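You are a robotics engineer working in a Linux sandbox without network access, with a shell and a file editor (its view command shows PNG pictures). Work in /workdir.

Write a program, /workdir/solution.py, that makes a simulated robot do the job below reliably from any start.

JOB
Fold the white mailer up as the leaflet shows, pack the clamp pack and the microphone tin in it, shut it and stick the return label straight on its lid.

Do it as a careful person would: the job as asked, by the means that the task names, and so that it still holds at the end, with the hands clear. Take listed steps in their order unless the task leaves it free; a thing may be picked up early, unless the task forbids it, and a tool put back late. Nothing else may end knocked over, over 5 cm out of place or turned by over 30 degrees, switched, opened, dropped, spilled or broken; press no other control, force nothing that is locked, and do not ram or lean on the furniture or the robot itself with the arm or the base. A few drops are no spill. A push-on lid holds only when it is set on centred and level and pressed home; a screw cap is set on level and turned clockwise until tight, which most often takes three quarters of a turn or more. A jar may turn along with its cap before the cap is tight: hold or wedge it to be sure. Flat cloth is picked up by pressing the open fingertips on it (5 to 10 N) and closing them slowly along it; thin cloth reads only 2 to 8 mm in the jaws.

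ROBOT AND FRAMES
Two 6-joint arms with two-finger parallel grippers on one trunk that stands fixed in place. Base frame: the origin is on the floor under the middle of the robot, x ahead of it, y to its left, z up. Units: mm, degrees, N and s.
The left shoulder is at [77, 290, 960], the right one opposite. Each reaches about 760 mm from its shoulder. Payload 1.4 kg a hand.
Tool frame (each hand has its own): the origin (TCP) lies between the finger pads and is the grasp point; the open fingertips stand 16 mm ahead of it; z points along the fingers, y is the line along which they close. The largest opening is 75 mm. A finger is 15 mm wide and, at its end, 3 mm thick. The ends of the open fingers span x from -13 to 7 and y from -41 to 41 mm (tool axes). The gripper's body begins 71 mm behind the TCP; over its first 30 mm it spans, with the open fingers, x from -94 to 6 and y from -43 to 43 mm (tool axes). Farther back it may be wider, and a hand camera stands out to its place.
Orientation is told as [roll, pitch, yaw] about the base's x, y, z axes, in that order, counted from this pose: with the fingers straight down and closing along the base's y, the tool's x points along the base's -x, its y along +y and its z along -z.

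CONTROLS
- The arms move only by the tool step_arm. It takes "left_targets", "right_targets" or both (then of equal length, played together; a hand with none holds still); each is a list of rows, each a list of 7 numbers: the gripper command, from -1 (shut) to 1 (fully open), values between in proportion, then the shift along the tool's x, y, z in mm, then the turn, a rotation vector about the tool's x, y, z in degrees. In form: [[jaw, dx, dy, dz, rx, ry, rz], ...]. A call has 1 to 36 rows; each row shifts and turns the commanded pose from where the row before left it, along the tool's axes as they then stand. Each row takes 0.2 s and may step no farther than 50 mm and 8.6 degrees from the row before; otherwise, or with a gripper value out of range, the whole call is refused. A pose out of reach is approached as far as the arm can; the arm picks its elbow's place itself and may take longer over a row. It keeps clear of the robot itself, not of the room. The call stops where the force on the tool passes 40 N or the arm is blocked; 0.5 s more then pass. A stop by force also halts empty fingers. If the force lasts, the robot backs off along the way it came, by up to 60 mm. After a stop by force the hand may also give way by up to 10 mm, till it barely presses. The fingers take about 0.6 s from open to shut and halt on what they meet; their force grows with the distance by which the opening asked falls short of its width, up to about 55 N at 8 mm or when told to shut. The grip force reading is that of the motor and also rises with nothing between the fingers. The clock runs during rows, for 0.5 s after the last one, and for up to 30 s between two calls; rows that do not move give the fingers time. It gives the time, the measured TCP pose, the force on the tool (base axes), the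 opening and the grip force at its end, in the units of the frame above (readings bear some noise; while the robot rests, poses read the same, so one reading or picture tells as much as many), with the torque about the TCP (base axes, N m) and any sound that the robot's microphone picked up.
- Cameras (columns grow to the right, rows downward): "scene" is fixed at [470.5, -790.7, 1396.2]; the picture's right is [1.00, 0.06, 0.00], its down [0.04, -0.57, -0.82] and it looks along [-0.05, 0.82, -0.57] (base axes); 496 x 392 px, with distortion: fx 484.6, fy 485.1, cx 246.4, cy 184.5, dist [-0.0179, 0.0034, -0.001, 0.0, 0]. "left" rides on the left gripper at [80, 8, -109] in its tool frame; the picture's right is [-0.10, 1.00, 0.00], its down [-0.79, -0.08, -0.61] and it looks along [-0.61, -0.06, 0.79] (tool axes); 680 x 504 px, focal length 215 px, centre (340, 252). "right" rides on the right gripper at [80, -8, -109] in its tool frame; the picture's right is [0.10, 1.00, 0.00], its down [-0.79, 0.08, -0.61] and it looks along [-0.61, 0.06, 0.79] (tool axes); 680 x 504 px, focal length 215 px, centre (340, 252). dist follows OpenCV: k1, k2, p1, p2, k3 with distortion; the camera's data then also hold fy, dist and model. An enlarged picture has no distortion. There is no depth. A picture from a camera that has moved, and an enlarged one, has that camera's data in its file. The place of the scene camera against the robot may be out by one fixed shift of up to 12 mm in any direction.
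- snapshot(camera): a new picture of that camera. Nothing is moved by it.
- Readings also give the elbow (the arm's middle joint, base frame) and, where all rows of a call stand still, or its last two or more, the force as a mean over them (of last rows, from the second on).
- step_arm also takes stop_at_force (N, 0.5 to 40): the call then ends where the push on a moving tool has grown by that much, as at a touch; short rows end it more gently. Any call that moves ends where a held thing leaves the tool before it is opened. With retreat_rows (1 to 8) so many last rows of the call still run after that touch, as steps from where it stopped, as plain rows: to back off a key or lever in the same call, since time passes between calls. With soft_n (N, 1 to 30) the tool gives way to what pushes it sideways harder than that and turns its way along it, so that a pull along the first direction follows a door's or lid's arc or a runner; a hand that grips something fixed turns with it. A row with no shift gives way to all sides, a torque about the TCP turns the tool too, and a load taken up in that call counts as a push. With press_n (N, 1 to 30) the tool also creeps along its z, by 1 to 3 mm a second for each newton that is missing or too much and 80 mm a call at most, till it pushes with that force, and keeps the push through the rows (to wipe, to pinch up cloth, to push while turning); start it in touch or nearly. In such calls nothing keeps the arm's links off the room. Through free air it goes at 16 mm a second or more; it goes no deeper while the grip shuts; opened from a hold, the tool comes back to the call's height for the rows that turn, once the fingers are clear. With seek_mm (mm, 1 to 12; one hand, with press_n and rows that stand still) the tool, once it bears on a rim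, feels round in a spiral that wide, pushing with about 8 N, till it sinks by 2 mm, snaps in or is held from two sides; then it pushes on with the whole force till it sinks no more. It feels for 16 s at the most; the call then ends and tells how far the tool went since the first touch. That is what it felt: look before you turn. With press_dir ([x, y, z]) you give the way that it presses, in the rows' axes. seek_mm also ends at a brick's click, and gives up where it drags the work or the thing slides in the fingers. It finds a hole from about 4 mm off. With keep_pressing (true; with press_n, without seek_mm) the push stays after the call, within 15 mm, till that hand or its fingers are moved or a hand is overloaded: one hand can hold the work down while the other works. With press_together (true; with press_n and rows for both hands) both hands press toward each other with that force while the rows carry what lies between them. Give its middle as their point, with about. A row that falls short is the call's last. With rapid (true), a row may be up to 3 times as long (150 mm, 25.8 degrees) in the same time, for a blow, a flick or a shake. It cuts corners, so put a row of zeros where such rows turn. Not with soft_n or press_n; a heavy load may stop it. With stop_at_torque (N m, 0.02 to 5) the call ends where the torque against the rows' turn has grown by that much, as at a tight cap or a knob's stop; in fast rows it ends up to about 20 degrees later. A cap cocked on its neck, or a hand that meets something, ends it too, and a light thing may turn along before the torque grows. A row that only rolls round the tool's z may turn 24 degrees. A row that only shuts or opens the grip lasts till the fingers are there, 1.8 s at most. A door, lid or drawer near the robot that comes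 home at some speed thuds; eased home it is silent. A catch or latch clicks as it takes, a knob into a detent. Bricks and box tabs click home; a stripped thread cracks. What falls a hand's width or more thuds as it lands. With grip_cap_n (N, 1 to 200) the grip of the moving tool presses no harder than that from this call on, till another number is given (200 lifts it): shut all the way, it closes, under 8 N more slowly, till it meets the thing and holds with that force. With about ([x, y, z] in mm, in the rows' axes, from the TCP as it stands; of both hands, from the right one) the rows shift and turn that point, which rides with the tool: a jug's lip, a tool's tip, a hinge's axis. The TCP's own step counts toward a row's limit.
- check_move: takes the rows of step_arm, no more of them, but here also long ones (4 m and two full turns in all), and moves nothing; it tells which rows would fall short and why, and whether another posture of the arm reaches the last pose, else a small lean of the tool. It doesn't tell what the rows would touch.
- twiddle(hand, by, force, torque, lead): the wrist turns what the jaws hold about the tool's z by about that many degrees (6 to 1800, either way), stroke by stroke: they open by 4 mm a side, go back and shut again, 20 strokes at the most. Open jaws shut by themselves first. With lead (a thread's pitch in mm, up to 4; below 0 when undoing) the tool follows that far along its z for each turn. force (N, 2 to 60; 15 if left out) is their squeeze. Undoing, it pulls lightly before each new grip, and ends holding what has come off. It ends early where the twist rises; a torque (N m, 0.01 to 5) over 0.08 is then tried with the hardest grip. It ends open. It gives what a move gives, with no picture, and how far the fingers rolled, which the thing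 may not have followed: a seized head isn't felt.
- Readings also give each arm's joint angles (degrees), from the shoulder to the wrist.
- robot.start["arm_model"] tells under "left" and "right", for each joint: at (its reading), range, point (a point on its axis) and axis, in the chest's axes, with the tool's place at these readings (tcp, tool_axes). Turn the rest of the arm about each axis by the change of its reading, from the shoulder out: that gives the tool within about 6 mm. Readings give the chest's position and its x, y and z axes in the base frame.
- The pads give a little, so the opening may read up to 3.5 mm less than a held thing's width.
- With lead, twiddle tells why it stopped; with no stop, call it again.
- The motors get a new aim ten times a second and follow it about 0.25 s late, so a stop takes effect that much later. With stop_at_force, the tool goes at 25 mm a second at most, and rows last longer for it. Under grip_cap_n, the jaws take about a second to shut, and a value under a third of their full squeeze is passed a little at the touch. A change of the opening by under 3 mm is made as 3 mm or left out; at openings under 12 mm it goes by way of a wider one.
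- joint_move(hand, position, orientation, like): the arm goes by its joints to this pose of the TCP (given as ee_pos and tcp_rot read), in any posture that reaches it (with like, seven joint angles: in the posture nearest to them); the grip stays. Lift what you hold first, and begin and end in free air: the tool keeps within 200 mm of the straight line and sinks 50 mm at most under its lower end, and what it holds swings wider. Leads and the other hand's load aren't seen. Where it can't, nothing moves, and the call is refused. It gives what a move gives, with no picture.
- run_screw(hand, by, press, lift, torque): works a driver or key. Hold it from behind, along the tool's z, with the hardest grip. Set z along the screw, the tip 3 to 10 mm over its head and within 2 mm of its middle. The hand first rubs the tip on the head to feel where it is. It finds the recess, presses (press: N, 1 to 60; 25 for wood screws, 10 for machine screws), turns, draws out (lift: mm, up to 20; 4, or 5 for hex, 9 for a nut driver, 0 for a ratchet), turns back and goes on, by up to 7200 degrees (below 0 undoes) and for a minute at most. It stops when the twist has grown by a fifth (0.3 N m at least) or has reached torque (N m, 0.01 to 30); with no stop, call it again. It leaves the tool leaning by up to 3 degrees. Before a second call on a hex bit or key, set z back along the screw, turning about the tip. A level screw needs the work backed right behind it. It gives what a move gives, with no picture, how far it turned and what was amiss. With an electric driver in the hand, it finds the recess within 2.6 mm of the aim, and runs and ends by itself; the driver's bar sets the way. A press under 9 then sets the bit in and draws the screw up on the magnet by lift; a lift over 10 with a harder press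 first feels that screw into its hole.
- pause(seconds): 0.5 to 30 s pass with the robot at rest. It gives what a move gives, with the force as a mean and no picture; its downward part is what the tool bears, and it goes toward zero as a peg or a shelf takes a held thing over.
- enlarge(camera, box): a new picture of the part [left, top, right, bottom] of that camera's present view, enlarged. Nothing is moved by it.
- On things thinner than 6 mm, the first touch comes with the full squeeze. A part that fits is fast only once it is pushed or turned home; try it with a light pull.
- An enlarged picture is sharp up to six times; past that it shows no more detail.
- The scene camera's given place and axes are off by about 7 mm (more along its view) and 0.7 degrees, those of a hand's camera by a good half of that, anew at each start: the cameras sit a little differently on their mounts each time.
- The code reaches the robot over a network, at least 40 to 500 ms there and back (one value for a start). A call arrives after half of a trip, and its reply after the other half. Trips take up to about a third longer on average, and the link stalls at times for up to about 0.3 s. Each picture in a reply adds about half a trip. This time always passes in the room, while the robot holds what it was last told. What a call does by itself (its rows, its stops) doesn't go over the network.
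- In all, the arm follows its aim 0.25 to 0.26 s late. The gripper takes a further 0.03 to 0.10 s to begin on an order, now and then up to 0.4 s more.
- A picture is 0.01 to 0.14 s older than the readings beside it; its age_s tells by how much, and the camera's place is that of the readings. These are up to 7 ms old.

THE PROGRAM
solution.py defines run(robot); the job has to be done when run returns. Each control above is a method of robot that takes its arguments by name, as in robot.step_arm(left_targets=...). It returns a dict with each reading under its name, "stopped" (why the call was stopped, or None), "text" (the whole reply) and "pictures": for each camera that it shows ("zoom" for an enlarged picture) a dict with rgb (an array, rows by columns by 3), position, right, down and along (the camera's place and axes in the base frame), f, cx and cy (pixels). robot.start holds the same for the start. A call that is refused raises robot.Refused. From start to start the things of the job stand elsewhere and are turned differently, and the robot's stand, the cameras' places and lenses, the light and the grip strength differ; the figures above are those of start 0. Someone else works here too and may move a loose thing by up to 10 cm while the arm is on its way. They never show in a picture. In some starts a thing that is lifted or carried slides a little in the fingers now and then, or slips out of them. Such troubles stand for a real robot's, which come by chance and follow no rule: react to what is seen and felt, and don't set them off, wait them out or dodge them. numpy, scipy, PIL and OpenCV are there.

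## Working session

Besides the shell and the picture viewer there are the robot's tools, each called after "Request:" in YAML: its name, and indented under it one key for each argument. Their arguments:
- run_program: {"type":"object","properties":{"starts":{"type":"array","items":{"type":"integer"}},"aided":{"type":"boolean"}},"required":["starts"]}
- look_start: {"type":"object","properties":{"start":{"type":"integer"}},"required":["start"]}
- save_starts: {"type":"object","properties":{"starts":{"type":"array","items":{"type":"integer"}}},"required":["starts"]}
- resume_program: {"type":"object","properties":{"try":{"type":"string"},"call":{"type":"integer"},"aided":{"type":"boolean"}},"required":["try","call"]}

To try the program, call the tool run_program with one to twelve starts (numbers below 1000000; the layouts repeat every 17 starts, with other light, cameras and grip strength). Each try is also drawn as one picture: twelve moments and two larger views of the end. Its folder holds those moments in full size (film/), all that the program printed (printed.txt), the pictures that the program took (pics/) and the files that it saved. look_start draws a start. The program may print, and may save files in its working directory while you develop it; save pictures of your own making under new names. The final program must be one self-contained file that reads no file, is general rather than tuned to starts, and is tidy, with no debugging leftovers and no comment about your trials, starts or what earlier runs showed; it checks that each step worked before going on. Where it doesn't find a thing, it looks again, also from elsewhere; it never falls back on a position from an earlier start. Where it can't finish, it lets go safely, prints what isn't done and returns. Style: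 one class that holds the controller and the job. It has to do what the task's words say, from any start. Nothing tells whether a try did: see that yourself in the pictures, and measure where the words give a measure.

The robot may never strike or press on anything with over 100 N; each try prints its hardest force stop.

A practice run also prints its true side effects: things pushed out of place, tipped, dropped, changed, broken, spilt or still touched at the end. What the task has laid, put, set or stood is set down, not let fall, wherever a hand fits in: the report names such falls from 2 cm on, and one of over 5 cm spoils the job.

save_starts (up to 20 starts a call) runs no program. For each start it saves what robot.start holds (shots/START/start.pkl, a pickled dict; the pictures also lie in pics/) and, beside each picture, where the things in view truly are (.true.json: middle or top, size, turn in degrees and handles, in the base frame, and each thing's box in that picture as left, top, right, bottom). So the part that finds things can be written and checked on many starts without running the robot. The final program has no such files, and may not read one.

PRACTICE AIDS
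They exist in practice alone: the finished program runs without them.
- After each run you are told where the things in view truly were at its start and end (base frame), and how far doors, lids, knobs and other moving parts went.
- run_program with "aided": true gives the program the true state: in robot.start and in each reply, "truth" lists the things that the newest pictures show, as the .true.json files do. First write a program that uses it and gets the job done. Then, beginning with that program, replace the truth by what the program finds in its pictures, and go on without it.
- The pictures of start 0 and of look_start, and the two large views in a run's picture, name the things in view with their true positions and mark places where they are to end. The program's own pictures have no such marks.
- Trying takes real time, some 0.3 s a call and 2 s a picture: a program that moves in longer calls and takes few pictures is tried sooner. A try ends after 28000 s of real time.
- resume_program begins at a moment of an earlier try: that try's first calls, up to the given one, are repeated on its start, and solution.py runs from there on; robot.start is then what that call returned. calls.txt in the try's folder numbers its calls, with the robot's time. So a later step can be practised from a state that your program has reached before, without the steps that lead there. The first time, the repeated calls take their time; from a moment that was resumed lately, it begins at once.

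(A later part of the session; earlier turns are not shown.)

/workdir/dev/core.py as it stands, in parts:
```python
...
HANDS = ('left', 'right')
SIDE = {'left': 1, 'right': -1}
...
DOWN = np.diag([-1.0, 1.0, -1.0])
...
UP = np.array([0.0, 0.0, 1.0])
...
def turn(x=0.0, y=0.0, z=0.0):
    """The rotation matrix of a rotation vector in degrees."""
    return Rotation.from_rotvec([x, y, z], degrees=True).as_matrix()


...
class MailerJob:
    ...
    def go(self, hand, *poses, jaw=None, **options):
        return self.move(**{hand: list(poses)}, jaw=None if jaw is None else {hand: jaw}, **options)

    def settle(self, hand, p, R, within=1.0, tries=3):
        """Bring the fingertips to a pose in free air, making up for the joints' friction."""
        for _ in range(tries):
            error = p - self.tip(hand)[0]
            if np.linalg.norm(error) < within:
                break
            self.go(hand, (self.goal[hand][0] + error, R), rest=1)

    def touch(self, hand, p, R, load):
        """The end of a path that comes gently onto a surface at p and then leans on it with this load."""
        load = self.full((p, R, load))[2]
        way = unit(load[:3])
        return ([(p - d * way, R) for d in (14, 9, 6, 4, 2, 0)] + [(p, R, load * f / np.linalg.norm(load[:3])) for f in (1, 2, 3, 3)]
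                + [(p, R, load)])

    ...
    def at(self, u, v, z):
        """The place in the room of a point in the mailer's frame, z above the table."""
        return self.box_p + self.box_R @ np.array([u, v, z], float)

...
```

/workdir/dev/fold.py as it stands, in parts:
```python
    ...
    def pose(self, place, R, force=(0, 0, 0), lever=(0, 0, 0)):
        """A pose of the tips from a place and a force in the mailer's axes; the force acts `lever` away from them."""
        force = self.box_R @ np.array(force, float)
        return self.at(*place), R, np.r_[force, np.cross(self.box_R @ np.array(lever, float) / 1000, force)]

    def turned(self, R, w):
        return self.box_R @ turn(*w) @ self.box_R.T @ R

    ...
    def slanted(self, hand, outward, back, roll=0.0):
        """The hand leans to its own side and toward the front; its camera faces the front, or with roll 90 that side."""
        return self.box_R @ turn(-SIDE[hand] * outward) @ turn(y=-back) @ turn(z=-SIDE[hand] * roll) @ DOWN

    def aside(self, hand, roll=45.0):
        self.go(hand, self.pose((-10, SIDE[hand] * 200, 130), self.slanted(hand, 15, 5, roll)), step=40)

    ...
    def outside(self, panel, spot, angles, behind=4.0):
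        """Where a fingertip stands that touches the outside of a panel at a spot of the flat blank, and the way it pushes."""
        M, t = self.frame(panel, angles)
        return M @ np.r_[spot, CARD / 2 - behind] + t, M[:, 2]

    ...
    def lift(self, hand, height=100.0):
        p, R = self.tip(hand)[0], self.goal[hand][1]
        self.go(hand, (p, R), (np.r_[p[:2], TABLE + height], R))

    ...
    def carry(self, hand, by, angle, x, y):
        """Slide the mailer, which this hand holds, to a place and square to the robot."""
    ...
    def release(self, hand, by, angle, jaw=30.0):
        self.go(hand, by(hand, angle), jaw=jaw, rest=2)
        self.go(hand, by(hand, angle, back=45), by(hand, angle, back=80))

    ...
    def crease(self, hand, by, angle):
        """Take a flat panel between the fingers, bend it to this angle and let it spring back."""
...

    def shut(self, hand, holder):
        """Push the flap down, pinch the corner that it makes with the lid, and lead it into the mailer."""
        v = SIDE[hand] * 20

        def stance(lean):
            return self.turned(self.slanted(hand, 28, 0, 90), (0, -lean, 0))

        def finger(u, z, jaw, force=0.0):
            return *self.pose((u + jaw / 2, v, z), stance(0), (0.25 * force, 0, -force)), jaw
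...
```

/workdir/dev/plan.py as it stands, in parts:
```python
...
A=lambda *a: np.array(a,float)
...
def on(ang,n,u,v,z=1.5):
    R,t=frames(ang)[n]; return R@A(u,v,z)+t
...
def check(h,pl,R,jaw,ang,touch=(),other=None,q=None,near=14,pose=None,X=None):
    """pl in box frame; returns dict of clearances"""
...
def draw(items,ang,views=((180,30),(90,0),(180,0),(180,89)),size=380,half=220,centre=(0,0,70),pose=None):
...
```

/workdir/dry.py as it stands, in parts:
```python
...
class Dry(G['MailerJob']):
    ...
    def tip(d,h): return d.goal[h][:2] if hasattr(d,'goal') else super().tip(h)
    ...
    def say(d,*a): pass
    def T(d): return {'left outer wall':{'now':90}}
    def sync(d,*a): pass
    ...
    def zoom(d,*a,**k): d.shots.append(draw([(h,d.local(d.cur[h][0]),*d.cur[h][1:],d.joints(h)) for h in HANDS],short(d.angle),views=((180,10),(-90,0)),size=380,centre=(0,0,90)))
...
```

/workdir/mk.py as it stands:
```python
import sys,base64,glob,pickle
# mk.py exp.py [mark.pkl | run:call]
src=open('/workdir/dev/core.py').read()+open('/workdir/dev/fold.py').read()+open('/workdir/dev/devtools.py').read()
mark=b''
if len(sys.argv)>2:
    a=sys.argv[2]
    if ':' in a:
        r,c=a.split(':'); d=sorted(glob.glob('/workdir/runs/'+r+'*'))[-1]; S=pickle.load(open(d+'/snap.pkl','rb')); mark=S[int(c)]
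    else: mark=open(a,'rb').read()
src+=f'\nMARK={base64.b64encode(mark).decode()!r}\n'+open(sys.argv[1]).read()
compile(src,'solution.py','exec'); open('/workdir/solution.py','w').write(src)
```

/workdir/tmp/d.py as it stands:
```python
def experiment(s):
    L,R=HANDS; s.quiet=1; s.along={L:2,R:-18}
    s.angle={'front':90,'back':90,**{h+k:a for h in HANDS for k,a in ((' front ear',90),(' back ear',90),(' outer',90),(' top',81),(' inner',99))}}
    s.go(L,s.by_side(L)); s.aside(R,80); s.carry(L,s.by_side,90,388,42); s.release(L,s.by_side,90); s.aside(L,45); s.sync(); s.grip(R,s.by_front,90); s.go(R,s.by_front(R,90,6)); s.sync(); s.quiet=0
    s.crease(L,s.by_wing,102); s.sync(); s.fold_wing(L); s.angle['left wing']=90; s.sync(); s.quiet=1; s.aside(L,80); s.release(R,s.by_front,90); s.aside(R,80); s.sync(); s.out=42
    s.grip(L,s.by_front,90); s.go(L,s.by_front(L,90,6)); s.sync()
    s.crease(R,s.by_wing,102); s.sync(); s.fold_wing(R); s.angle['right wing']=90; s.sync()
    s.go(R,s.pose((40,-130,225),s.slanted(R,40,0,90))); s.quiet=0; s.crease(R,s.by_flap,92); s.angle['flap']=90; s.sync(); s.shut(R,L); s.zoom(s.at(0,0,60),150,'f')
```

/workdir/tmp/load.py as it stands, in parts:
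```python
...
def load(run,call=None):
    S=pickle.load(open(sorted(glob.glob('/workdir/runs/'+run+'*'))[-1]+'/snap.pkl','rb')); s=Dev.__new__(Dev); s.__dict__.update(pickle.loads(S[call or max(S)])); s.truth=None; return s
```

Request:
resume_program:
  try: "073_start0"
  call: 187
  aided: true

```text
start 0: the program ran to its end; ended at 492 s after 75 calls; force stops 0; side effects: ml box flap is still touched; picture: runs/074_start0/film.png
truly, at the start (base frame, mm): white mailer middle [432.0, -7.0, 741.0], turned -121.0 degrees; clamp pack middle [454.0, 276.0, 752.0], turned -25.0 degrees; white mailer inside top [435.0, -9.0, 743.0], turned -121.0 degrees; microphone tin middle [500.0, 360.0, 752.0], turned -29.0 degrees; return label middle [460.0, -315.0, 815.0], turned -101.0 degrees; white mailer left front ear middle [417.0, 122.0, 741.0], turned to -0.0 degrees (shut 90.0, open 0.0); white mailer front wall middle [364.0, 35.0, 741.0], turned to 0.0 degrees (shut 90.0, open 0.0); white mailer right front ear middle [312.0, -54.0, 741.0], turned to -0.0 degrees (shut 90.0, open 0.0); white mailer right wall top middle [358.0, -130.0, 741.0], turned to -0.0 degrees (shut 90.0, open 0.0); white mailer right inner wall middle [342.0, -156.0, 741.0], turned to -0.0 degrees (shut 90.0, open 0.0); white mailer left outer wall middle [490.0, 89.0, 741.0], turned to -0.0 degrees (shut 90.0, open 0.0); white mailer right outer wall middle [374.0, -103.0, 741.0], turned to -0.0 degrees (shut 90.0, open 0.0); white mailer left wall top middle [506.0, 117.0, 741.0], turned to -0.0 degrees (shut 90.0, open 0.0); white mailer left inner wall middle [522.0, 143.0, 741.0], turned to -0.0 degrees (shut 90.0, open 0.0); white mailer right back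 ear middle [446.0, -135.0, 741.0], turned to 0.0 degrees (shut 90.0, open 0.0); loan tray middle [477.0, 318.0, 744.0], turned -29.0 degrees
truly, at the end (base frame, mm): white mailer middle [283.0, 32.0, 753.0], turned -75.0 degrees; clamp pack middle [454.0, 276.0, 752.0], turned -25.0 degrees; microphone tin middle [500.0, 360.0, 752.0], turned -29.0 degrees; return label middle [460.0, -315.0, 815.0], turned -101.0 degrees; white mailer tuck flap middle [316.0, 41.0, 893.0], turned to 94.0 degrees (shut 90.0, open 0.0); white mailer lid middle [343.0, 48.0, 847.0], turned to 17.7 degrees (shut 90.0, open 0.0); white mailer right lid wing middle [341.0, -27.0, 846.0], turned to 90.7 degrees (shut 90.0, open 0.0); white mailer right wall top middle [317.0, -42.0, 809.0], turned to 89.1 degrees (shut 90.0, open 0.0); white mailer left lid wing middle [304.0, 112.0, 846.0], turned to 90.9 degrees (shut 90.0, open 0.0); white mailer back wall middle [339.0, 47.0, 769.0], turned to 89.0 degrees (shut 90.0, open 0.0); white mailer right inner wall middle [310.0, -40.0, 782.0], turned to 90.2 degrees (shut 90.0, open 0.0); white mailer right outer wall middle [311.0, -47.0, 781.0], turned to 89.5 degrees (shut 90.0, open 0.0); white mailer front wall middle [241.0, 21.0, 793.0], turned to 89.5 degrees (shut 90.0, open 0.0); white mailer right front ear middle [283.0, -51.0, 787.0], turned to 89.4 degrees (shut 90.0, open 0.0); white mailer left wall top middle [276.0, 113.0, 809.0], turned to 80.6 degrees (shut 90.0, open 0.0); white mailer left inner wall middle [270.0, 108.0, 783.0], turned to 98.6 degrees (shut 90.0, open 0.0)
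truly, parts that move: white mailer left front ear turns from 90 (shut) to 0 (open) degrees: -0 at the start, -0 to 90 on the way, 89.4 at the end; white mailer front wall turns from 90 (shut) to 0 (open) degrees: 0 at the start, 0 to 90 on the way, 89.5 at the end; white mailer right front ear turns from 90 (shut) to 0 (open) degrees: -0 at the start, -0 to 89.9 on the way, 89.4 at the end; white mailer right wall top turns from 90 (shut) to 0 (open) degrees: -0 at the start, -0 to 89.1 on the way, 89.1 at the end; white mailer right inner wall turns from 90 (shut) to 0 (open) degrees: -0 at the start, -0 to 111.1 on the way, 90.2 at the end; white mailer left outer wall turns from 90 (shut) to 0 (open) degrees: -0 at the start, -0 to 90.4 on the way, 89.6 at the end; white mailer right outer wall turns from 90 (shut) to 0 (open) degrees: -0 at the start, -0 to 90 on the way, 89.5 at the end; white mailer left wall top turns from 90 (shut) to 0 (open) degrees: -0 at the start, -0 to 81.4 on the way, 80.6 at the end
9 lid=-3 RFe=89 Lo=90 Ro=90 Lt=80 Rt=89 Li=99 Ri=90 Lw=137 |box 0,0,2 y-1 t0
209 flat L(47.0,39.4,113.5) d(1,-5,-3) r(0,-0,0) F(-2,4,2) w7 F=90 B=90 RFe=89 Ro=90 Lt=80 Rt=89 Li=99 Ri=90 Lw=172 |box 0,0,2 y0 t0
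211 rest L(46.3,160.2,150.0) d(2,-0,5) r(1,-1,0) F(-1,-0,-2) w32 F=90 B=90 lid=-1 LFe=89 RFe=89 Ro=90 Rt=89 Li=99 Ri=90 Lw=91 Rw=1 |box 0,0,2 y0 t0
239 gripped R(50.3,-51.2,181.6) d(1,5,-7) r(-3,-0,-0) F(-1,-0,1) w2 F=89 B=90 LFe=89 RFe=89 Lo=90 Lt=80 Li=99 Lw=91 Rw=91 |box 0,0,2 y0 t0
240 bent R(56.0,-52.4,161.4) d(1,6,-2) r(-1,-0,-1) F(-2,-4,3) w2 F=89 B=86 lid=-11 flap=94 LFe=89 Lo=90 Lt=80 Rt=89 Li=99 Lw=91 Rw=91 |box 0,0,2 y0 t0
243 rest R(27.0,-76.4,236.9) d(1,9,7) r(-1,-0,-0) F(1,1,-1) w30 F=89 B=89 lid=-1 flap=43 LFe=89 RFe=89 Lo=90 Lt=80 Li=99 Ri=90 Lw=91 |box 0,0,2 y0 t0
247 down R(46.7,-23.5,159.3) d(3,3,-1) r(-2,-1,-0) F(2,1,5) w44 F=89 B=90 lid=3 flap=93 LFe=89 RFe=89 Lo=90 Lt=80 Li=99 Lw=91 Rw=91 |box 0,0,1 y0 t0
248 pinched R(45.0,-23.5,134.2) d(3,3,-6) r(-2,-1,-0) F(1,1,5) w20 F=89 B=90 flap=147 LFe=89 Lo=90 Lt=80 Rt=89 Li=99 Lw=91 Rw=91 |box 0,0,1 y0 t0
253 lid 25 R(18.8,-25.5,114.3) d(-5,6,7) r(-1,0,-0) F(3,1,4) w18 F=89 B=91 lid=14 flap=160 RFe=89 Ro=90 Lt=80 Rt=89 Ri=90 Lw=91 Rw=91 |box -6,-1,1 y0 t0
254 lid 45 R(-0.5,-27.8,98.7) d(-4,8,5) r(-1,-0,1) F(4,2,3) w18 F=89 B=91 lid=25 flap=163 RFe=89 Ro=90 Lt=80 Rt=89 Ri=90 Lw=91 Rw=91 |box -20,-3,1 y-1 t0
255 lid 60 R(-14.1,-26.6,87.7) d(0,7,0) r(-1,-0,0) F(1,-1,7) w18 F=89 B=91 lid=37 flap=163 RFe=89 Ro=90 Lt=80 Rt=89 Ri=90 Lw=91 Rw=91 |box -28,-1,1 y-1 t0
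256 in R(-18.7,-22.2,76.5) d(-4,2,-9) r(-2,1,0) F(-0,-3,8) w32 F=89 B=91 lid=37 flap=144 RFe=89 Ro=90 Lt=80 Rt=89 Ri=90 Lw=91 Rw=91 |box -33,4,1 y-1 t0
257 open R(-33.1,-20.5,82.0) d(-16,0,-11) r(-2,5,1) F(-2,-3,7) w75 F=90 B=91 lid=15 flap=99 RFe=89 Ro=90 Lt=80 Rt=89 Ri=90 Lw=91 Rw=91 |box -39,3,1 y4 t0
258 press R(-13.1,-14.6,90.2) d(-42,-5,-22) r(-3,10,2) F(-0,-2,12) w75 F=90 B=91 lid=20 flap=96 RFe=89 Ro=90 Lt=80 Rt=89 Ri=90 Lw=91 Rw=91 |box -37,2,17 y5 t17
259 press R(-11.1,-13.1,85.3) d(-44,-7,-17) r(-3,10,1) F(3,-2,13) w75 F=90 B=91 lid=33 flap=96 RFe=89 Ro=90 Lt=80 Rt=89 Ri=90 Lw=91 Rw=91 |box -40,-1,25 y9 t28
260 press R(-16.2,-12.3,80.8) d(-38,-8,-13) r(-3,9,1) F(4,-0,16) w75 F=90 B=89 lid=43 flap=96 RFe=89 Ro=90 Lt=81 Rt=89 Ri=90 Lw=91 Rw=91 |box -50,-6,30 y15 t33
261 rest R(-16.9,-18.1,143.6) d(1,6,6) r(-1,-0,-0) F(-0,-0,-1) w75 F=90 B=89 lid=18 flap=94 RFe=89 Ro=90 Lt=81 Rt=89 Ri=90 Lw=91 Rw=91 |box -62,-14,13 y19 t13
```

```bash
cd /workdir
python3 - <<'E'
s=open('dev/fold.py').read()
a=s.index('    def shut(self')
s=s[:a]+'''    def by_lid(self, hand, angle, press=0.0, back=0.0):
        """The pose of a hand that holds the lid, with the flap folded onto it, at this angle."""
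        R = self.turned(self.slanted(hand, 26, 0, 90), (0, -0.93 * angle, 0))
        place = self.outside('lid', (180, SIDE[hand] * 20), {'back': 90, 'lid': angle}, -2)[0]
        return self.pose(place - back * self.box_R.T @ R[:, 2], R, -press * UP)

    def fold_flap(self, hand):
        """Push the creased flap down with the front finger, the other being behind the lid, and pinch it flat."""
        def finger(u, z, jaw, force=0.0):
            return *self.pose((u + jaw / 2, SIDE[hand] * 20, z), self.slanted(hand, 26, 0, 90), (0.25 * force, 0, -force)), jaw

        self.go(hand, finger(0, 222, 44), finger(26, 205, 44), rest=1)
        self.settle(hand, *finger(26, 205, 44)[:2], within=2, tries=2)
        self.go(hand, finger(26, 180, 44, 1), finger(28, 158, 44, 4), step=10, rest=1)
        self.say('down', hand)
        self.go(hand, finger(32, 135, 34, 5), finger(38, 128, 20, 3), finger(49, 128, 0), step=6, rest=3, through=True)
        self.say('pinched', hand)

    def shut(self, hand, other):
        for lid in (25, 50, 73):
            self.go(hand, *[self.by_lid(hand, a, np.interp(a, [10, 45], [9, 4])) for a in np.linspace(lid - 20, lid, 4)], step=10, rest=1)
            self.say('lid %d' % lid, hand); assert np.linalg.norm(self.goal[hand][0] - self.tip(hand)[0]) < 25 and self.state[hand + '_grip_width'] > 3
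        self.sync()
        R = self.slanted(other, 28, 0, 90)

        def on_lid(angle, reach=50.0):
            return self.outside('lid', (108.6 + reach, SIDE[other] * 35), {'back': 90, 'lid': angle}, 2)[0]

        self.go(other, self.pose(on_lid(73) + [0, SIDE[other] * 20, 60], R), *self.touch(other, *self.pose(on_lid(73), R, -4 * UP)), jaw=0, rest=1)
        self.say('taken', other)
        p, R1 = self.by_lid(hand, 73)[:2]
        up = self.box_R @ turn(y=-68) @ [1, 0, 0]
        self.go(hand, (p + 10 * up, R1, [], 26), rest=2, through=True)
        self.say('opened', hand)
        self.go(hand, (p + 10 * up - 45 * R1[:, 2] + 5 * UP, R1), step=8, through=True, rest=1)
        self.say('out', hand)
        self.go(hand, (p - 50 * R1[:, 2] + 70 * UP, R1))
        for press in (5, 9, 14):
            self.go(other, self.pose(on_lid(90), R, -press * UP), step=5, rest=2)
            self.say('press', other)
        self.lift(other, 120)
        self.say('rest', other)
'''
open('dev/fold.py','w').write(s)
E
cat > dev/e40.py <<'E'
def experiment(s):
    L,R=HANDS; s.quiet=0; s.out=42
    s.sync(); s.fold_flap(R); s.release(L,s.by_front,90); s.aside(L,80); s.sync(); s.shut(R,L); s.zoom(s.at(0,0,60),150,'f')
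E
python3 mk.py dev/e40.py 074:243 && sed "s/s.sync(); s.fold_flap/s.angle={'front':90,'back':90,'left wing':90,'right wing':90,'flap':170,'lid':73}; s.go(L,s.by_front(L,90)); s.go(R,s.by_flap(R,46,back=80)); s.fold_flap/" dev/e40.py > tmp/d.py && python3 dry.py tmp/d.py 388 42 0 16 | sed 's/ [lr]body:\(Rw\|Lw\|flap\)=[-0-9]*//' | grep '[=U]'
```

```text
1 __init__:14 ljoint=13
2 __init__:14 rjoint=11
3 :914 lbody:lid=9
4 :914 rjoint=16
8 release:611 lbody:lid=9
9 release:612 larm=16
13 shut:791 rboard=-18
15 shut:803 rboard=-3
16 shut:805 rboard=-10
```

```bash
cd /workdir && cat > dev/e40.py <<'E'
def experiment(s):
    L,R=HANDS; s.quiet=0; s.out=42
    s.sync(); s.fold_flap(R); s.release(L,s.by_front,90); s.aside(L,80); s.sync(); s.carry(R,s.by_lid,0,428,30); s.shut(R,L); s.zoom(s.at(0,0,60),150,'f')
E
python3 mk.py dev/e40.py 074:243 && sed "s/s.sync(); s.fold_flap/s.angle={'front':90,'back':90,'left wing':90,'right wing':90,'flap':170,'lid':73}; s.go(L,s.by_front(L,90)); s.go(R,s.by_flap(R,46,back=80)); s.fold_flap/" dev/e40.py > tmp/d.py && python3 dry.py tmp/d.py 388 42 0 22 | sed 's/ [lr]body:\(Rw\|Lw\|flap\)=[-0-9]*//' | grep '[=U]'
```

```text
1 __init__:14 ljoint=13
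2 __init__:14 rjoint=11
3 :914 ljoint=18 lbody:lid=9
4 :914 rjoint=16
8 release:611 lbody:lid=9
9 release:612 larm=16
14 shut:791 rboard=-9
16 shut:803 rboard=6
17 shut:805 rboard=6
```

```bash
cd /workdir && cat > tmp/p10.py <<'E'
exec(open('dev/plan.py').read())
def sl(h,o,b,r=0): return turn(-SIDE[h]*o)@turn(y=-b)@turn(z=-SIDE[h]*r)@DOWN
base={n:90 for n in ('F','B','LFe','RFe','LBe','RBe','Lo','Ro','Lt','Rt','Li','Ri','Lw','Rw')}
h='right'
for x,y in ((390,42),(428,30),(450,42),(470,42)):
    s.box_p=A(x,y,740); out=f'{x} {y}'
    for ol in (26,38):
      out+=f' | o{ol}'
      for a,t in ((0,0),(60,56),(68,63),(73,68)):
        ang={**base,'lid':a,'flap':172}; pl=on(ang,'lid',180,-20); R=turn(y=-t)@sl(h,ol,0,90); c=check(h,pl,R,6,ang,touch=['flap','lid'])
        out+=f" {a}:j{c['joint']:.0f} b{c['board']:.0f} c{c['card']:.0f}"
        if (x,ol,a)==(428,26,73): cv2.imwrite('tmp/a.png',draw([(h,pl,R,3,c['q'])],ang,views=((180,89),(90,0)),half=300,centre=(-100,0,150)))
    print(out)
E
python3 tmp/p10.py
```

```text
390 42 | o26 0:j34 b235 c29 60:j38 b44 c29 68:j33 b13 c26 73:j22 b-11 c17 | o38 0:j49 b234 c19 60:j31 b39 c19 68:j18 b5 c19 73:j8 b-20 c16
428 30 | o26 0:j26 b272 c29 60:j41 b62 c29 68:j32 b24 c26 73:j21 b-2 c17 | o38 0:j41 b271 c19 60:j34 b53 c19 68:j20 b17 c19 73:j10 b-5 c16
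450 42 | o26 0:j15 b293 c29 60:j47 b73 c29 68:j35 b36 c26 73:j25 b13 c17 | o38 0:j36 b289 c19 60:j38 b66 c19 68:j24 b33 c19 73:j14 b14 c16
470 42 | o26 0:j-13 b294 c29 60:j50 b85 c29 68:j37 b50 c26 73:j26 b29 c17 | o38 0:j29 b298 c19 60:j40 b80 c19 68:j26 b49 c19 73:j16 b32 c16
```

View /workdir/tmp/a.png

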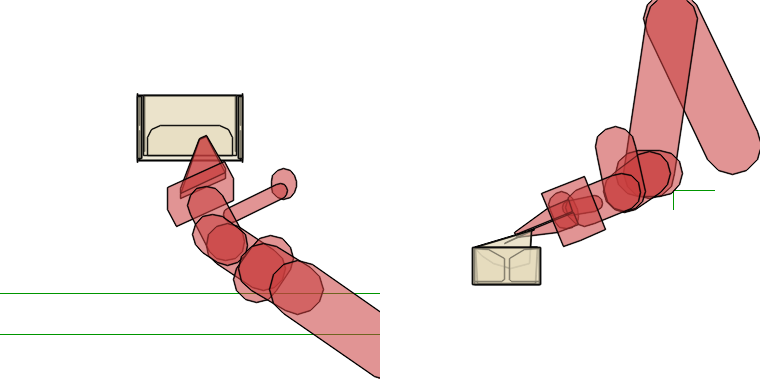

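```bash
cd /workdir && python3 - <<'E'
s=open('dev/fold.py').read()
a=s.index('    def by_lid(self')
t=s[a:].replace('73','68').replace('-0.93 *','-0.9 *').replace('turn(y=-68)','turn(y=-61)').replace("*self.pose(on_lid(68), R, -4 * UP)","*self.pose(on_lid(68), R, -5 * UP)").replace("(p + 10 * up, R1, [], 26)","(p + 6 * up, R1, [], 26)").replace("(p + 10 * up - 45","(p + 6 * up - 45")
open('dev/fold.py','w').write(s[:a]+t)
E
sed -i 's/428,30/432,35/' dev/e40.py; python3 mk.py dev/e40.py 074:243 && sed "s/s.sync(); s.fold_flap/s.angle={'front':90,'back':90,'left wing':90,'right wing':90,'flap':170,'lid':73}; s.go(L,s.by_front(L,90)); s.go(R,s.by_flap(R,46,back=80)); s.fold_flap/" dev/e40.py > tmp/d.py && python3 dry.py tmp/d.py 388 42 0 22 | sed 's/ [lr]body:\(Rw\|Lw\|flap\)=[-0-9]*//' | grep '[=U]' | tail -3
```

```text
8 release:611 lbody:lid=9
9 release:612 larm=16
15 shut:799 larm=19
```

Request:
resume_program:
  try: "074_start0"
  call: 243
  aided: true

```text
start 0: the program ran to its end; ended at 499 s after 21 calls; force stops 0; side effects: none; picture: runs/075_start0/film.png
truly, at the start (base frame, mm): white mailer middle [432.0, -7.0, 741.0], turned -121.0 degrees; clamp pack middle [454.0, 276.0, 752.0], turned -25.0 degrees; white mailer inside top [435.0, -9.0, 743.0], turned -121.0 degrees; microphone tin middle [500.0, 360.0, 752.0], turned -29.0 degrees; return label middle [460.0, -315.0, 815.0], turned -101.0 degrees; white mailer left front ear middle [417.0, 122.0, 741.0], turned to -0.0 degrees (shut 90.0, open 0.0); white mailer front wall middle [364.0, 35.0, 741.0], turned to 0.0 degrees (shut 90.0, open 0.0); white mailer right front ear middle [312.0, -54.0, 741.0], turned to -0.0 degrees (shut 90.0, open 0.0); white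 mailer right wall top middle [358.0, -130.0, 741.0], turned to -0.0 degrees (shut 90.0, open 0.0); white mailer right inner wall middle [342.0, -156.0, 741.0], turned to -0.0 degrees (shut 90.0, open 0.0); white mailer left outer wall middle [490.0, 89.0, 741.0], turned to -0.0 degrees (shut 90.0, open 0.0); white mailer right outer wall middle [374.0, -103.0, 741.0], turned to -0.0 degrees (shut 90.0, open 0.0); white mailer left wall top middle [506.0, 117.0, 741.0], turned to -0.0 degrees (shut 90.0, open 0.0); white mailer left inner wall middle [522.0, 143.0, 741.0], turned to -0.0 degrees (shut 90.0, open 0.0); white mailer right back ear middle [446.0, -135.0, 741.0], turned to 0.0 degrees (shut 90.0, open 0.0); loan tray middle [477.0, 318.0, 744.0], turned -29.0 degrees
truly, at the end (base frame, mm): white mailer middle [439.0, 42.0, 741.0], turned -82.0 degrees; clamp pack middle [454.0, 276.0, 752.0], turned -25.0 degrees; microphone tin middle [500.0, 360.0, 752.0], turned -29.0 degrees; return label middle [460.0, -315.0, 815.0], turned -101.0 degrees; white mailer lid middle [449.0, 43.0, 828.0], turned to 53.1 degrees (shut 90.0, open 0.0); white mailer left lid wing middle [427.0, 113.0, 811.0], turned to 90.9 degrees (shut 90.0, open 0.0); white mailer tuck flap middle [399.0, 37.0, 833.0], turned to 103.8 degrees (shut 90.0, open 0.0); white mailer left wall top middle [428.0, 122.0, 799.0], turned to 80.5 degrees (shut 90.0, open 0.0); white mailer left inner wall middle [429.0, 118.0, 772.0], turned to 98.6 degrees (shut 90.0, open 0.0); white mailer left outer wall middle [428.0, 125.0, 770.0], turned to 89.6 degrees (shut 90.0, open 0.0); white mailer left front ear middle [399.0, 118.0, 769.0], turned to 89.4 degrees (shut 90.0, open 0.0); white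 mailer back wall middle [489.0, 49.0, 770.0], turned to 91.2 degrees (shut 90.0, open 0.0); white mailer front wall middle [388.0, 35.0, 770.0], turned to 89.4 degrees (shut 90.0, open 0.0); white mailer right lid wing middle [446.0, -29.0, 811.0], turned to 90.7 degrees (shut 90.0, open 0.0); white mailer right wall top middle [449.0, -37.0, 799.0], turned to 89.1 degrees (shut 90.0, open 0.0); white mailer right inner wall middle [449.0, -34.0, 771.0], turned to 90.2 degrees (shut 90.0, open 0.0)
truly, parts that move: white mailer left front ear turns from 90 (shut) to 0 (open) degrees: -0 at the start, -0 to 89.9 on the way, 89.4 at the end; white mailer front wall turns from 90 (shut) to 0 (open) degrees: 0 at the start, 0 to 89.7 on the way, 89.4 at the end; white mailer right front ear turns from 90 (shut) to 0 (open) degrees: -0 at the start, -0 to 89.4 on the way, 89.4 at the end; white mailer right wall top turns from 90 (shut) to 0 (open) degrees: -0 at the start, -0 to 89.1 on the way, 89.1 at the end; white mailer right inner wall turns from 90 (shut) to 0 (open) degrees: -0 at the start, -0 to 90.2 on the way, 90.2 at the end; white mailer left outer wall turns from 90 (shut) to 0 (open) degrees: -0 at the start, -0 to 90.4 on the way, 89.6 at the end; white mailer right outer wall turns from 90 (shut) to 0 (open) degrees: -0 at the start, -0 to 89.5 on the way, 89.5 at the end; white mailer left wall top turns from 90 (shut) to 0 (open) degrees: -0 at the start, -0 to 81.1 on the way, 80.5 at the end
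246 down R(45.1,-24.4,157.4) d(5,4,1) r(-2,-1,-0) F(2,3,6) w44 F=89 B=90 lid=3 flap=97 LFe=89 RFe=89 Lo=90 Lt=80 Rt=89 Li=99 Lw=91 Rw=91 |box 0,0,1 y0 t0
247 pinched R(47.5,-23.5,131.7) d(1,4,-4) r(-2,-0,-0) F(3,3,2) w6 F=89 B=90 lid=3 flap=172 LFe=89 Lo=90 Lt=80 Rt=89 Li=99 Ri=90 Lw=91 Rw=91 |box 0,0,1 y0 t0
252 carried R(47.4,-23.5,133.3) d(4,4,-3) r(-2,0,0) F(-5,-3,-1) w6 F=89 B=90 lid=2 flap=172 RFe=89 Ro=90 Lt=80 Rt=89 Ri=90 Lw=91 Rw=91 |box 2,-0,2 y0 t1
253 lid 25 R(17.8,-22.4,122.7) d(2,2,-0) r(-2,-1,-1) F(1,-0,8) w6 F=89 B=91 lid=24 flap=172 RFe=89 Ro=90 Lt=80 Rt=89 Ri=90 Lw=91 Rw=91 |box 2,-0,1 y0 t0
254 lid 50 R(-5.3,-22.1,106.3) d(1,2,-3) r(-2,-0,-1) F(0,0,4) w6 F=89 B=91 lid=47 flap=172 RFe=89 Ro=90 Lt=80 Rt=89 Ri=90 Lw=91 Rw=91 |box 3,1,2 y-1 t0
255 lid 68 R(-16.0,-20.7,88.0) d(0,1,-4) r(-2,0,-0) F(0,0,4) w6 F=89 B=91 lid=64 flap=172 RFe=89 Ro=90 Lt=80 Rt=89 Ri=90 Lw=91 Rw=91 |box 5,2,1 y-1 t0
256 taken L(6.6,37.7,80.9) d(-1,-3,-2) r(-0,0,0) F(-4,2,4) w0 F=89 lid=64 flap=172 RFe=89 Lo=90 Lt=80 Rt=89 Li=99 Ri=90 Lw=91 Rw=91 |box 0,0,1 y0 t0
257 opened R(-19.5,-26.8,84.0) d(7,7,5) r(-1,-1,-1) F(-3,-2,-0) w26 F=89 lid=64 flap=134 RFe=89 Lo=90 Lt=80 Rt=89 Li=99 Ri=90 Lw=91 Rw=91 |box 5,0,1 y5 t0
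258 out R(-48.9,-41.6,111.5) d(1,2,2) r(-2,-0,-1) F(2,1,-2) w26 F=89 B=91 lid=64 flap=105 LFe=89 Lo=90 Lt=80 Rt=89 Li=99 Lw=91 Rw=91 |box 6,-1,1 y6 t0
260 press L(3.7,36.7,62.5) d(-2,-2,-2) r(-0,0,1) F(1,-0,5) w0 F=89 B=91 lid=88 flap=103 LFe=89 Lo=90 Lt=80 Rt=89 Li=99 Lw=91 Rw=91 |box 6,-1,1 y6 t0
261 press L(3.4,38.1,59.4) d(-2,-3,1) r(-1,0,1) F(3,-0,9) w0 F=89 B=91 lid=92 flap=103 LFe=89 Lo=90 Lt=80 Rt=89 Li=99 Lw=91 Rw=91 |box 6,0,1 y6 t0
262 press L(2.9,38.9,58.1) d(-1,-4,3) r(-1,0,0) F(0,0,13) w0 F=89 B=91 lid=92 flap=103 LFe=89 Lo=90 Lt=80 Rt=89 Li=99 Lw=91 Rw=91 |box 6,0,1 y6 t0
263 rest L(1.4,39.8,110.7) d(1,-1,9) r(-0,-1,0) F(0,1,-3) w0 F=89 B=91 lid=53 flap=104 LFe=89 Lo=90 Lt=80 Rt=89 Li=99 Lw=91 Rw=91 |box 2,0,1 y8 t0
```

```bash
cd /workdir
cp dev/fold.py dev/fold_firm.py
python3 - <<'E'
s=open('dev/fold.py').read()
a=s.index('    def by_lid(self')
s=s[:a]+'''    def fold_flap(self, hand):
        """Push the creased flap down with the front finger, the other being behind the lid."""
        def finger(u, z, jaw, force=0.0):
            return *self.pose((u + jaw / 2, SIDE[hand] * 20, z), self.slanted(hand, 26, 0, 90), (0.25 * force, 0, -force)), jaw

        self.go(hand, finger(0, 222, 44), finger(26, 205, 44), rest=1)
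        self.settle(hand, *finger(26, 205, 44)[:2], within=2, tries=2)
        self.go(hand, finger(26, 180, 44, 1), finger(28, 158, 44, 4), step=10, rest=1)
        self.say('down', hand)

    def shut(self, hand, other):
        """Lead the corner that the flap makes with the lid into the mailer, and press the lid home with the other hand."""
        v = SIDE[hand] * 20

        def corner(lid, press, flap=122.0, reach=28.0):
            """One fingertip lies on the flap, `reach` from its crease, and the other on the lid."""
            angles, lean = {'back': 90, 'lid': lid, 'flap': flap}, np.interp(lid, [0, 20, 70], [-4, 0, 36])
            p = self.outside('flap', (208.5 + reach, v), angles, 1.5)[0]
            on_lid, normal = self.outside('lid', (160, v), angles, 1.5)
            across = turn(y=-lean) @ [1, 0, 0]
            jaw = (on_lid - p) @ normal / (across @ normal)
            return *self.pose(p + across * jaw / 2, self.turned(self.slanted(hand, 26, 0, 90), (0, -lean, 0)), -press * UP), jaw

        self.go(hand, corner(2, 4), step=6, rest=1)
        self.say('corner', hand)
        self.release(other, self.by_front, 90); self.aside(other, 80); self.sync()
        for lid in (22, 45, 68):
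            self.go(hand, *[corner(a, 3.5) for a in np.linspace(lid - 15, lid, 3)], step=8, rest=1, through=True)
            self.say('lid %d' % lid, hand); assert np.linalg.norm(self.goal[hand][0] - self.tip(hand)[0]) < 25; self.sync()
        assert self.T()['lid']['now'] > 58
        R = self.slanted(other, 28, 0, 90)

        def on_lid(angle, reach=50.0):
            return self.outside('lid', (108.6 + reach, SIDE[other] * 45), {'back': 90, 'lid': angle}, 2)[0]

        self.go(other, self.pose(on_lid(68) + [0, SIDE[other] * 20, 60], R), *self.touch(other, *self.pose(on_lid(68), R, -5 * UP)), jaw=0, rest=1)
        self.say('taken', other)
        p, R1 = self.tip(hand)[0], self.goal[hand][1]
        self.go(hand, (p - 15 * R1[:, 2], R1, [], 45), (p - 60 * R1[:, 2] + 20 * UP, R1), step=10, through=True)
        self.say('out', hand)
        for press in (6, 10, 15):
            self.go(other, self.pose(on_lid(90), R, -press * UP), step=5, rest=2)
            self.say('press', other)
        self.lift(other, 120)
        self.say('rest', other)
'''
open('dev/fold.py','w').write(s)
E
cat > dev/e40.py <<'E'
def experiment(s):
    L,R=HANDS; s.quiet=0; s.out=42
    s.sync(); s.shut(R,L); s.zoom(s.at(0,0,60),150,'f')
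E
python3 mk.py dev/e40.py 074:247 && sed "s/s.sync(); s.shut/s.T=lambda:{'lid':{'now':90}}; s.angle={'front':90,'back':90,'left wing':90,'right wing':90,'flap':120,'lid':68}; s.go(L,s.by_front(L,90)); s.go(R,s.by_flap(R,46,back=80)); s.shut/" dev/e40.py > tmp/d.py && python3 dry.py tmp/d.py 388 42 0 22 | sed 's/ [lr]body:\(Rw\|Lw\|flap\)=[-0-9]*//' | grep '[=U]' | tail -5
```

```text
3 :917 ljoint=18 lbody:lid=3
4 :917 rjoint=16
6 shut release:611 lbody:lid=3
12 shut:806 larm=-4
13 shut:809 rarm=8
```

```bash
cd /workdir && python3 - <<'E'
s=open('dev/fold.py').read()
s=s.replace("v = SIDE[hand] * 20\n","v = SIDE[hand] * 26\n").replace("R = self.slanted(other, 28, 0, 90)","R = self.slanted(other, 42, 0, 90)").replace("SIDE[other] * 45), {'back'","SIDE[other] * 50), {'back'")
open('dev/fold.py','w').write(s)
E
python3 mk.py dev/e40.py 074:247; python3 dry.py tmp/d.py 388 42 0 22 | sed 's/ [lr]body:\(Rw\|Lw\|flap\)=[-0-9]*//' | grep '[=U]' | tail -3
```

```text
6 shut release:611 lbody:lid=3
12 shut:806 larm=4
13 shut:809 rarm=15
```

```bash
cd /workdir && sed -i 's/R = self.slanted(other, 42, 0, 90)/R = self.slanted(other, 30, 8)/; s/SIDE\[other\] \* 50), {/SIDE[other] * 42), {/' dev/fold.py; python3 mk.py dev/e40.py 074:247; python3 dry.py tmp/d.py 388 42 0 22 | sed 's/ [lr]body:\(Rw\|Lw\|flap\)=[-0-9]*//' | grep '[=U]' | tail -3
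```

```text
3 :917 ljoint=18 lbody:lid=3
4 :917 rjoint=16
6 shut release:611 lbody:lid=3
```

Request:
resume_program:
  try: "074_start0"
  call: 247
  aided: true

```text
start 0: the program ran to its end; ended at 496 s after 14 calls; force stops 0; side effects: none; picture: runs/076_start0/film.png
truly, at the start (base frame, mm): white mailer middle [432.0, -7.0, 741.0], turned -121.0 degrees; clamp pack middle [454.0, 276.0, 752.0], turned -25.0 degrees; white mailer inside top [435.0, -9.0, 743.0], turned -121.0 degrees; microphone tin middle [500.0, 360.0, 752.0], turned -29.0 degrees; return label middle [460.0, -315.0, 815.0], turned -101.0 degrees; white mailer left front ear middle [417.0, 122.0, 741.0], turned to -0.0 degrees (shut 90.0, open 0.0); white mailer front wall middle [364.0, 35.0, 741.0], turned to 0.0 degrees (shut 90.0, open 0.0); white mailer right front ear middle [312.0, -54.0, 741.0], turned to -0.0 degrees (shut 90.0, open 0.0); white mailer right wall top middle [358.0, -130.0, 741.0], turned to -0.0 degrees (shut 90.0, open 0.0); white mailer right inner wall middle [342.0, -156.0, 741.0], turned to -0.0 degrees (shut 90.0, open 0.0); white mailer left outer wall middle [490.0, 89.0, 741.0], turned to -0.0 degrees (shut 90.0, open 0.0); white mailer right outer wall middle [374.0, -103.0, 741.0], turned to -0.0 degrees (shut 90.0, open 0.0); white mailer left wall top middle [506.0, 117.0, 741.0], turned to -0.0 degrees (shut 90.0, open 0.0); white mailer left inner wall middle [522.0, 143.0, 741.0], turned to -0.0 degrees (shut 90.0, open 0.0); white mailer right back ear middle [446.0, -135.0, 741.0], turned to 0.0 degrees (shut 90.0, open 0.0); loan tray middle [477.0, 318.0, 744.0], turned -29.0 degrees
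truly, at the end (base frame, mm): white mailer middle [406.0, 34.0, 741.0], turned -91.0 degrees; clamp pack middle [454.0, 276.0, 752.0], turned -25.0 degrees; microphone tin middle [500.0, 360.0, 752.0], turned -29.0 degrees; return label middle [460.0, -315.0, 815.0], turned -101.0 degrees; white mailer left wall top middle [407.0, 114.0, 799.0], turned to 81.0 degrees (shut 90.0, open 0.0); white mailer left lid wing middle [408.0, 105.0, 776.0], turned to 90.9 degrees (shut 90.0, open 0.0); white mailer lid middle [406.0, 34.0, 796.0], turned to 91.4 degrees (shut 90.0, open 0.0); white mailer left inner wall middle [407.0, 110.0, 772.0], turned to 98.2 degrees (shut 90.0, open 0.0); white mailer left outer wall middle [407.0, 117.0, 770.0], turned to 89.6 degrees (shut 90.0, open 0.0); white mailer left front ear middle [378.0, 114.0, 769.0], turned to 89.4 degrees (shut 90.0, open 0.0); white mailer right wall top middle [404.0, -47.0, 799.0], turned to 89.1 degrees (shut 90.0, open 0.0); white mailer tuck flap middle [357.0, 35.0, 769.0], turned to 88.1 degrees (shut 90.0, open 0.0); white mailer front wall middle [354.0, 35.0, 770.0], turned to 89.2 degrees (shut 90.0, open 0.0); white mailer back wall middle [456.0, 33.0, 770.0], turned to 91.3 degrees (shut 90.0, open 0.0); white mailer right lid wing middle [405.0, -38.0, 775.0], turned to 90.7 degrees (shut 90.0, open 0.0); white mailer right inner wall middle [404.0, -43.0, 771.0], turned to 90.2 degrees (shut 90.0, open 0.0)
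truly, parts that move: white mailer left front ear turns from 90 (shut) to 0 (open) degrees: -0 at the start, -0 to 89.5 on the way, 89.4 at the end; white mailer front wall turns from 90 (shut) to 0 (open) degrees: 0 at the start, 0 to 89.4 on the way, 89.2 at the end; white mailer right front ear turns from 90 (shut) to 0 (open) degrees: -0 at the start, -0 to -0 on the way, -0 at the end; white mailer right wall top turns from 90 (shut) to 0 (open) degrees: -0 at the start, -0 to 89.1 on the way, 89.1 at the end; white mailer right inner wall turns from 90 (shut) to 0 (open) degrees: -0 at the start, -0 to 90.2 on the way, 90.2 at the end; white mailer left outer wall turns from 90 (shut) to 0 (open) degrees: -0 at the start, -0 to 89.6 on the way, 89.6 at the end; white mailer right outer wall turns from 90 (shut) to 0 (open) degrees: -0 at the start, -0 to 89.5 on the way, 89.5 at the end; white mailer left wall top turns from 90 (shut) to 0 (open) degrees: -0 at the start, -0 to 81 on the way, 81 at the end
248 corner R(34.2,-23.6,153.7) d(3,-2,-10) r(-4,0,-0) F(0,1,6) w26 F=89 B=90 lid=6 flap=101 LFe=89 Lo=90 Lt=80 Rt=89 Li=99 Lw=91 Rw=91 |box 0,0,1 y0 t0
252 lid 22 R(9.9,-22.6,137.3) d(0,-3,-7) r(-4,-0,-1) F(3,2,5) w26 F=89 B=91 lid=19 flap=116 Ro=90 Lt=81 Rt=89 Li=98 Ri=90 Lw=91 Rw=91 |box 0,0,1 y0 t0
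253 lid 45 R(-17.5,-26.1,106.3) d(4,0,1) r(-3,-1,-1) F(2,2,4) w28 F=89 B=91 lid=47 flap=122 Ro=90 Lt=81 Rt=89 Li=98 Ri=90 Lw=91 Rw=91 |box 0,-2,1 y-1 t0
254 lid 68 R(-31.8,-29.6,75.0) d(7,4,2) r(-2,-2,-1) F(1,-1,3) w30 F=89 B=91 lid=74 flap=106 LFe=90 Ro=90 Lt=81 Rt=89 Ri=90 Lw=91 Rw=91 |box 5,-6,1 y0 t0
255 taken L(3.7,48.2,73.0) d(2,-6,6) r(-2,-1,0) F(-0,-0,2) w0 F=89 lid=75 flap=101 LFe=90 Lo=90 Lt=81 Rt=89 Li=98 Ri=90 Lw=91 Rw=91 |box 2,-1,1 y0 t0
256 out R(-67.1,-55.2,136.9) d(-1,3,0) r(-2,-0,-0) F(3,2,-1) w46 F=89 B=91 lid=76 flap=100 LFe=89 Lo=90 Lt=81 Rt=89 Li=98 Lw=91 Rw=91 |box 1,-3,1 y1 t0
257 press L(2.3,49.4,58.2) d(-1,-7,2) r(-2,0,0) F(1,1,6) w0 F=89 B=91 lid=91 flap=88 LFe=89 Lo=90 Lt=81 Rt=89 Li=98 Lw=91 Rw=91 |box 1,-3,1 y1 t0
258 press L(2.5,50.8,57.2) d(-1,-9,4) r(-2,0,0) F(-1,1,9) w0 F=89 B=91 lid=91 flap=88 LFe=89 Lo=90 Lt=81 Rt=89 Li=98 Lw=91 Rw=91 |box 1,-3,1 y1 t0
259 press L(2.0,50.9,56.4) d(-1,-9,4) r(-2,0,0) F(0,0,14) w0 F=89 B=91 lid=91 flap=88 LFe=89 Lo=90 Lt=81 Rt=89 Li=98 Lw=91 Rw=91 |box 1,-3,1 y1 t0
260 rest L(-1.6,52.6,113.3) d(4,-2,7) r(-0,-1,0) F(2,-0,-2) w0 F=89 B=91 lid=91 flap=88 LFe=89 Lo=90 Lt=81 Rt=89 Li=98 Lw=91 Rw=91 |box 1,-3,1 y1 t0
```

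```bash
cd /workdir
cp dev/fold.py dev/fold_076.py
python3 - <<'E'
import json,glob,cv2
im=cv2.imread('runs/076_start0/film.png'); cv2.imwrite('tmp/a.jpg',im[600:,:640])
for k in range(17):
    T={}
    for f in glob.glob(f'shots/{k}/pics/*.true.json'):
        d=json.load(open(f))
        for t in (d if isinstance(d,list) else d.get('things',d)): T[t['name']]=t
    if k==0: print([ (n,t) for n,t in T.items() if 'label' in n or 'inside' in n or 'tin' in n or 'pack' in n])
    l=T.get('return label'); print(k,l and (l['centre'],l['yaw']),[ (T[n]['centre'][:2],T[n]['yaw']) for n in ('clamp pack','microphone tin') if n in T])
E
```

```text
[('clamp pack', {'name': 'clamp pack', 'centre': [454.0, 276.0, 752.0], 'size': [56.0, 40.0, 17.0], 'yaw': -25.0, 'tilt': 0, 'foot_top_z': [744.0, 761.0], 'box': [412, 216, 445, 249]}), ('white mailer inside', {'name': 'white mailer inside', 'top': [435.0, -9.0, 743.0], 'size': [122.0, 76.0], 'yaw': -121.0}), ('microphone tin', {'name': 'microphone tin', 'centre': [500.0, 360.0, 752.0], 'size': [48.0, 48.0, 17.0], 'yaw': -29.0, 'tilt': 0, 'foot_top_z': [744.0, 761.0], 'box': [451, 239, 481, 264]}), ('return label', {'name': 'return label', 'centre': [460.0, -315.0, 815.0], 'size': [60.0, 85.0, 0.0], 'yaw': -101.0, 'tilt': 0, 'foot_top_z': [814.0, 816.0], 'box': [46, 268, 116, 303]})]
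0 ([460.0, -315.0, 815.0], -101.0) [([454.0, 276.0], -25.0), ([500.0, 360.0], -29.0)]
1 ([355.0, -299.0, 815.0], -92.0) [([419.0, 340.0], 113.0), ([328.0, 309.0], 109.0)]
2 ([463.0, -249.0, 815.0], -74.0) [([466.0, 389.0], 70.0), ([379.0, 428.0], 66.0)]
3 ([570.0, -364.0, 815.0], -103.0) [([480.0, 301.0], -139.0), ([538.0, 224.0], -143.0)]
4 ([565.0, -445.0, 815.0], -76.0) [([552.0, 277.0], -140.0), ([608.0, 199.0], -144.0)]
5 ([531.0, -323.0, 815.0], -118.0) [([450.0, 314.0], -139.0), ([507.0, 237.0], -143.0)]
6 ([437.0, -373.0, 815.0], -83.0) [([410.0, 256.0], 87.0), ([315.0, 269.0], 83.0)]
7 ([430.0, -322.0, 815.0], -88.0) [([411.0, 339.0], -88.0), ([507.0, 335.0], -92.0)]
8 ([311.0, -373.0, 815.0], -111.0) [([387.0, 330.0], -139.0), ([444.0, 253.0], -143.0)]
9 ([431.0, -337.0, 815.0], -98.0) [([454.0, 357.0], -155.0), ([489.0, 268.0], -159.0)]
10 ([330.0, -317.0, 815.0], -68.0) [([449.0, 230.0], -3.0), ([461.0, 325.0], -7.0)]
11 ([330.0, -316.0, 815.0], -122.0) [([278.0, 298.0], -55.0), ([361.0, 347.0], -59.0)]
12 ([355.0, -312.0, 815.0], -96.0) [([442.0, 332.0], 57.0), ([366.0, 389.0], 53.0)]
13 ([417.0, -395.0, 815.0], -69.0) [([486.0, 287.0], 93.0), ([390.0, 289.0], 89.0)]
14 ([557.0, -340.0, 815.0], -105.0) [([422.0, 292.0], -25.0), ([469.0, 376.0], -29.0)]
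15 ([360.0, -398.0, 815.0], -75.0) [([425.0, 285.0], -141.0), ([480.0, 207.0], -145.0)]
16 ([298.0, -301.0, 815.0], -88.0) [([346.0, 419.0], 162.0), ([310.0, 330.0], 158.0)]
```

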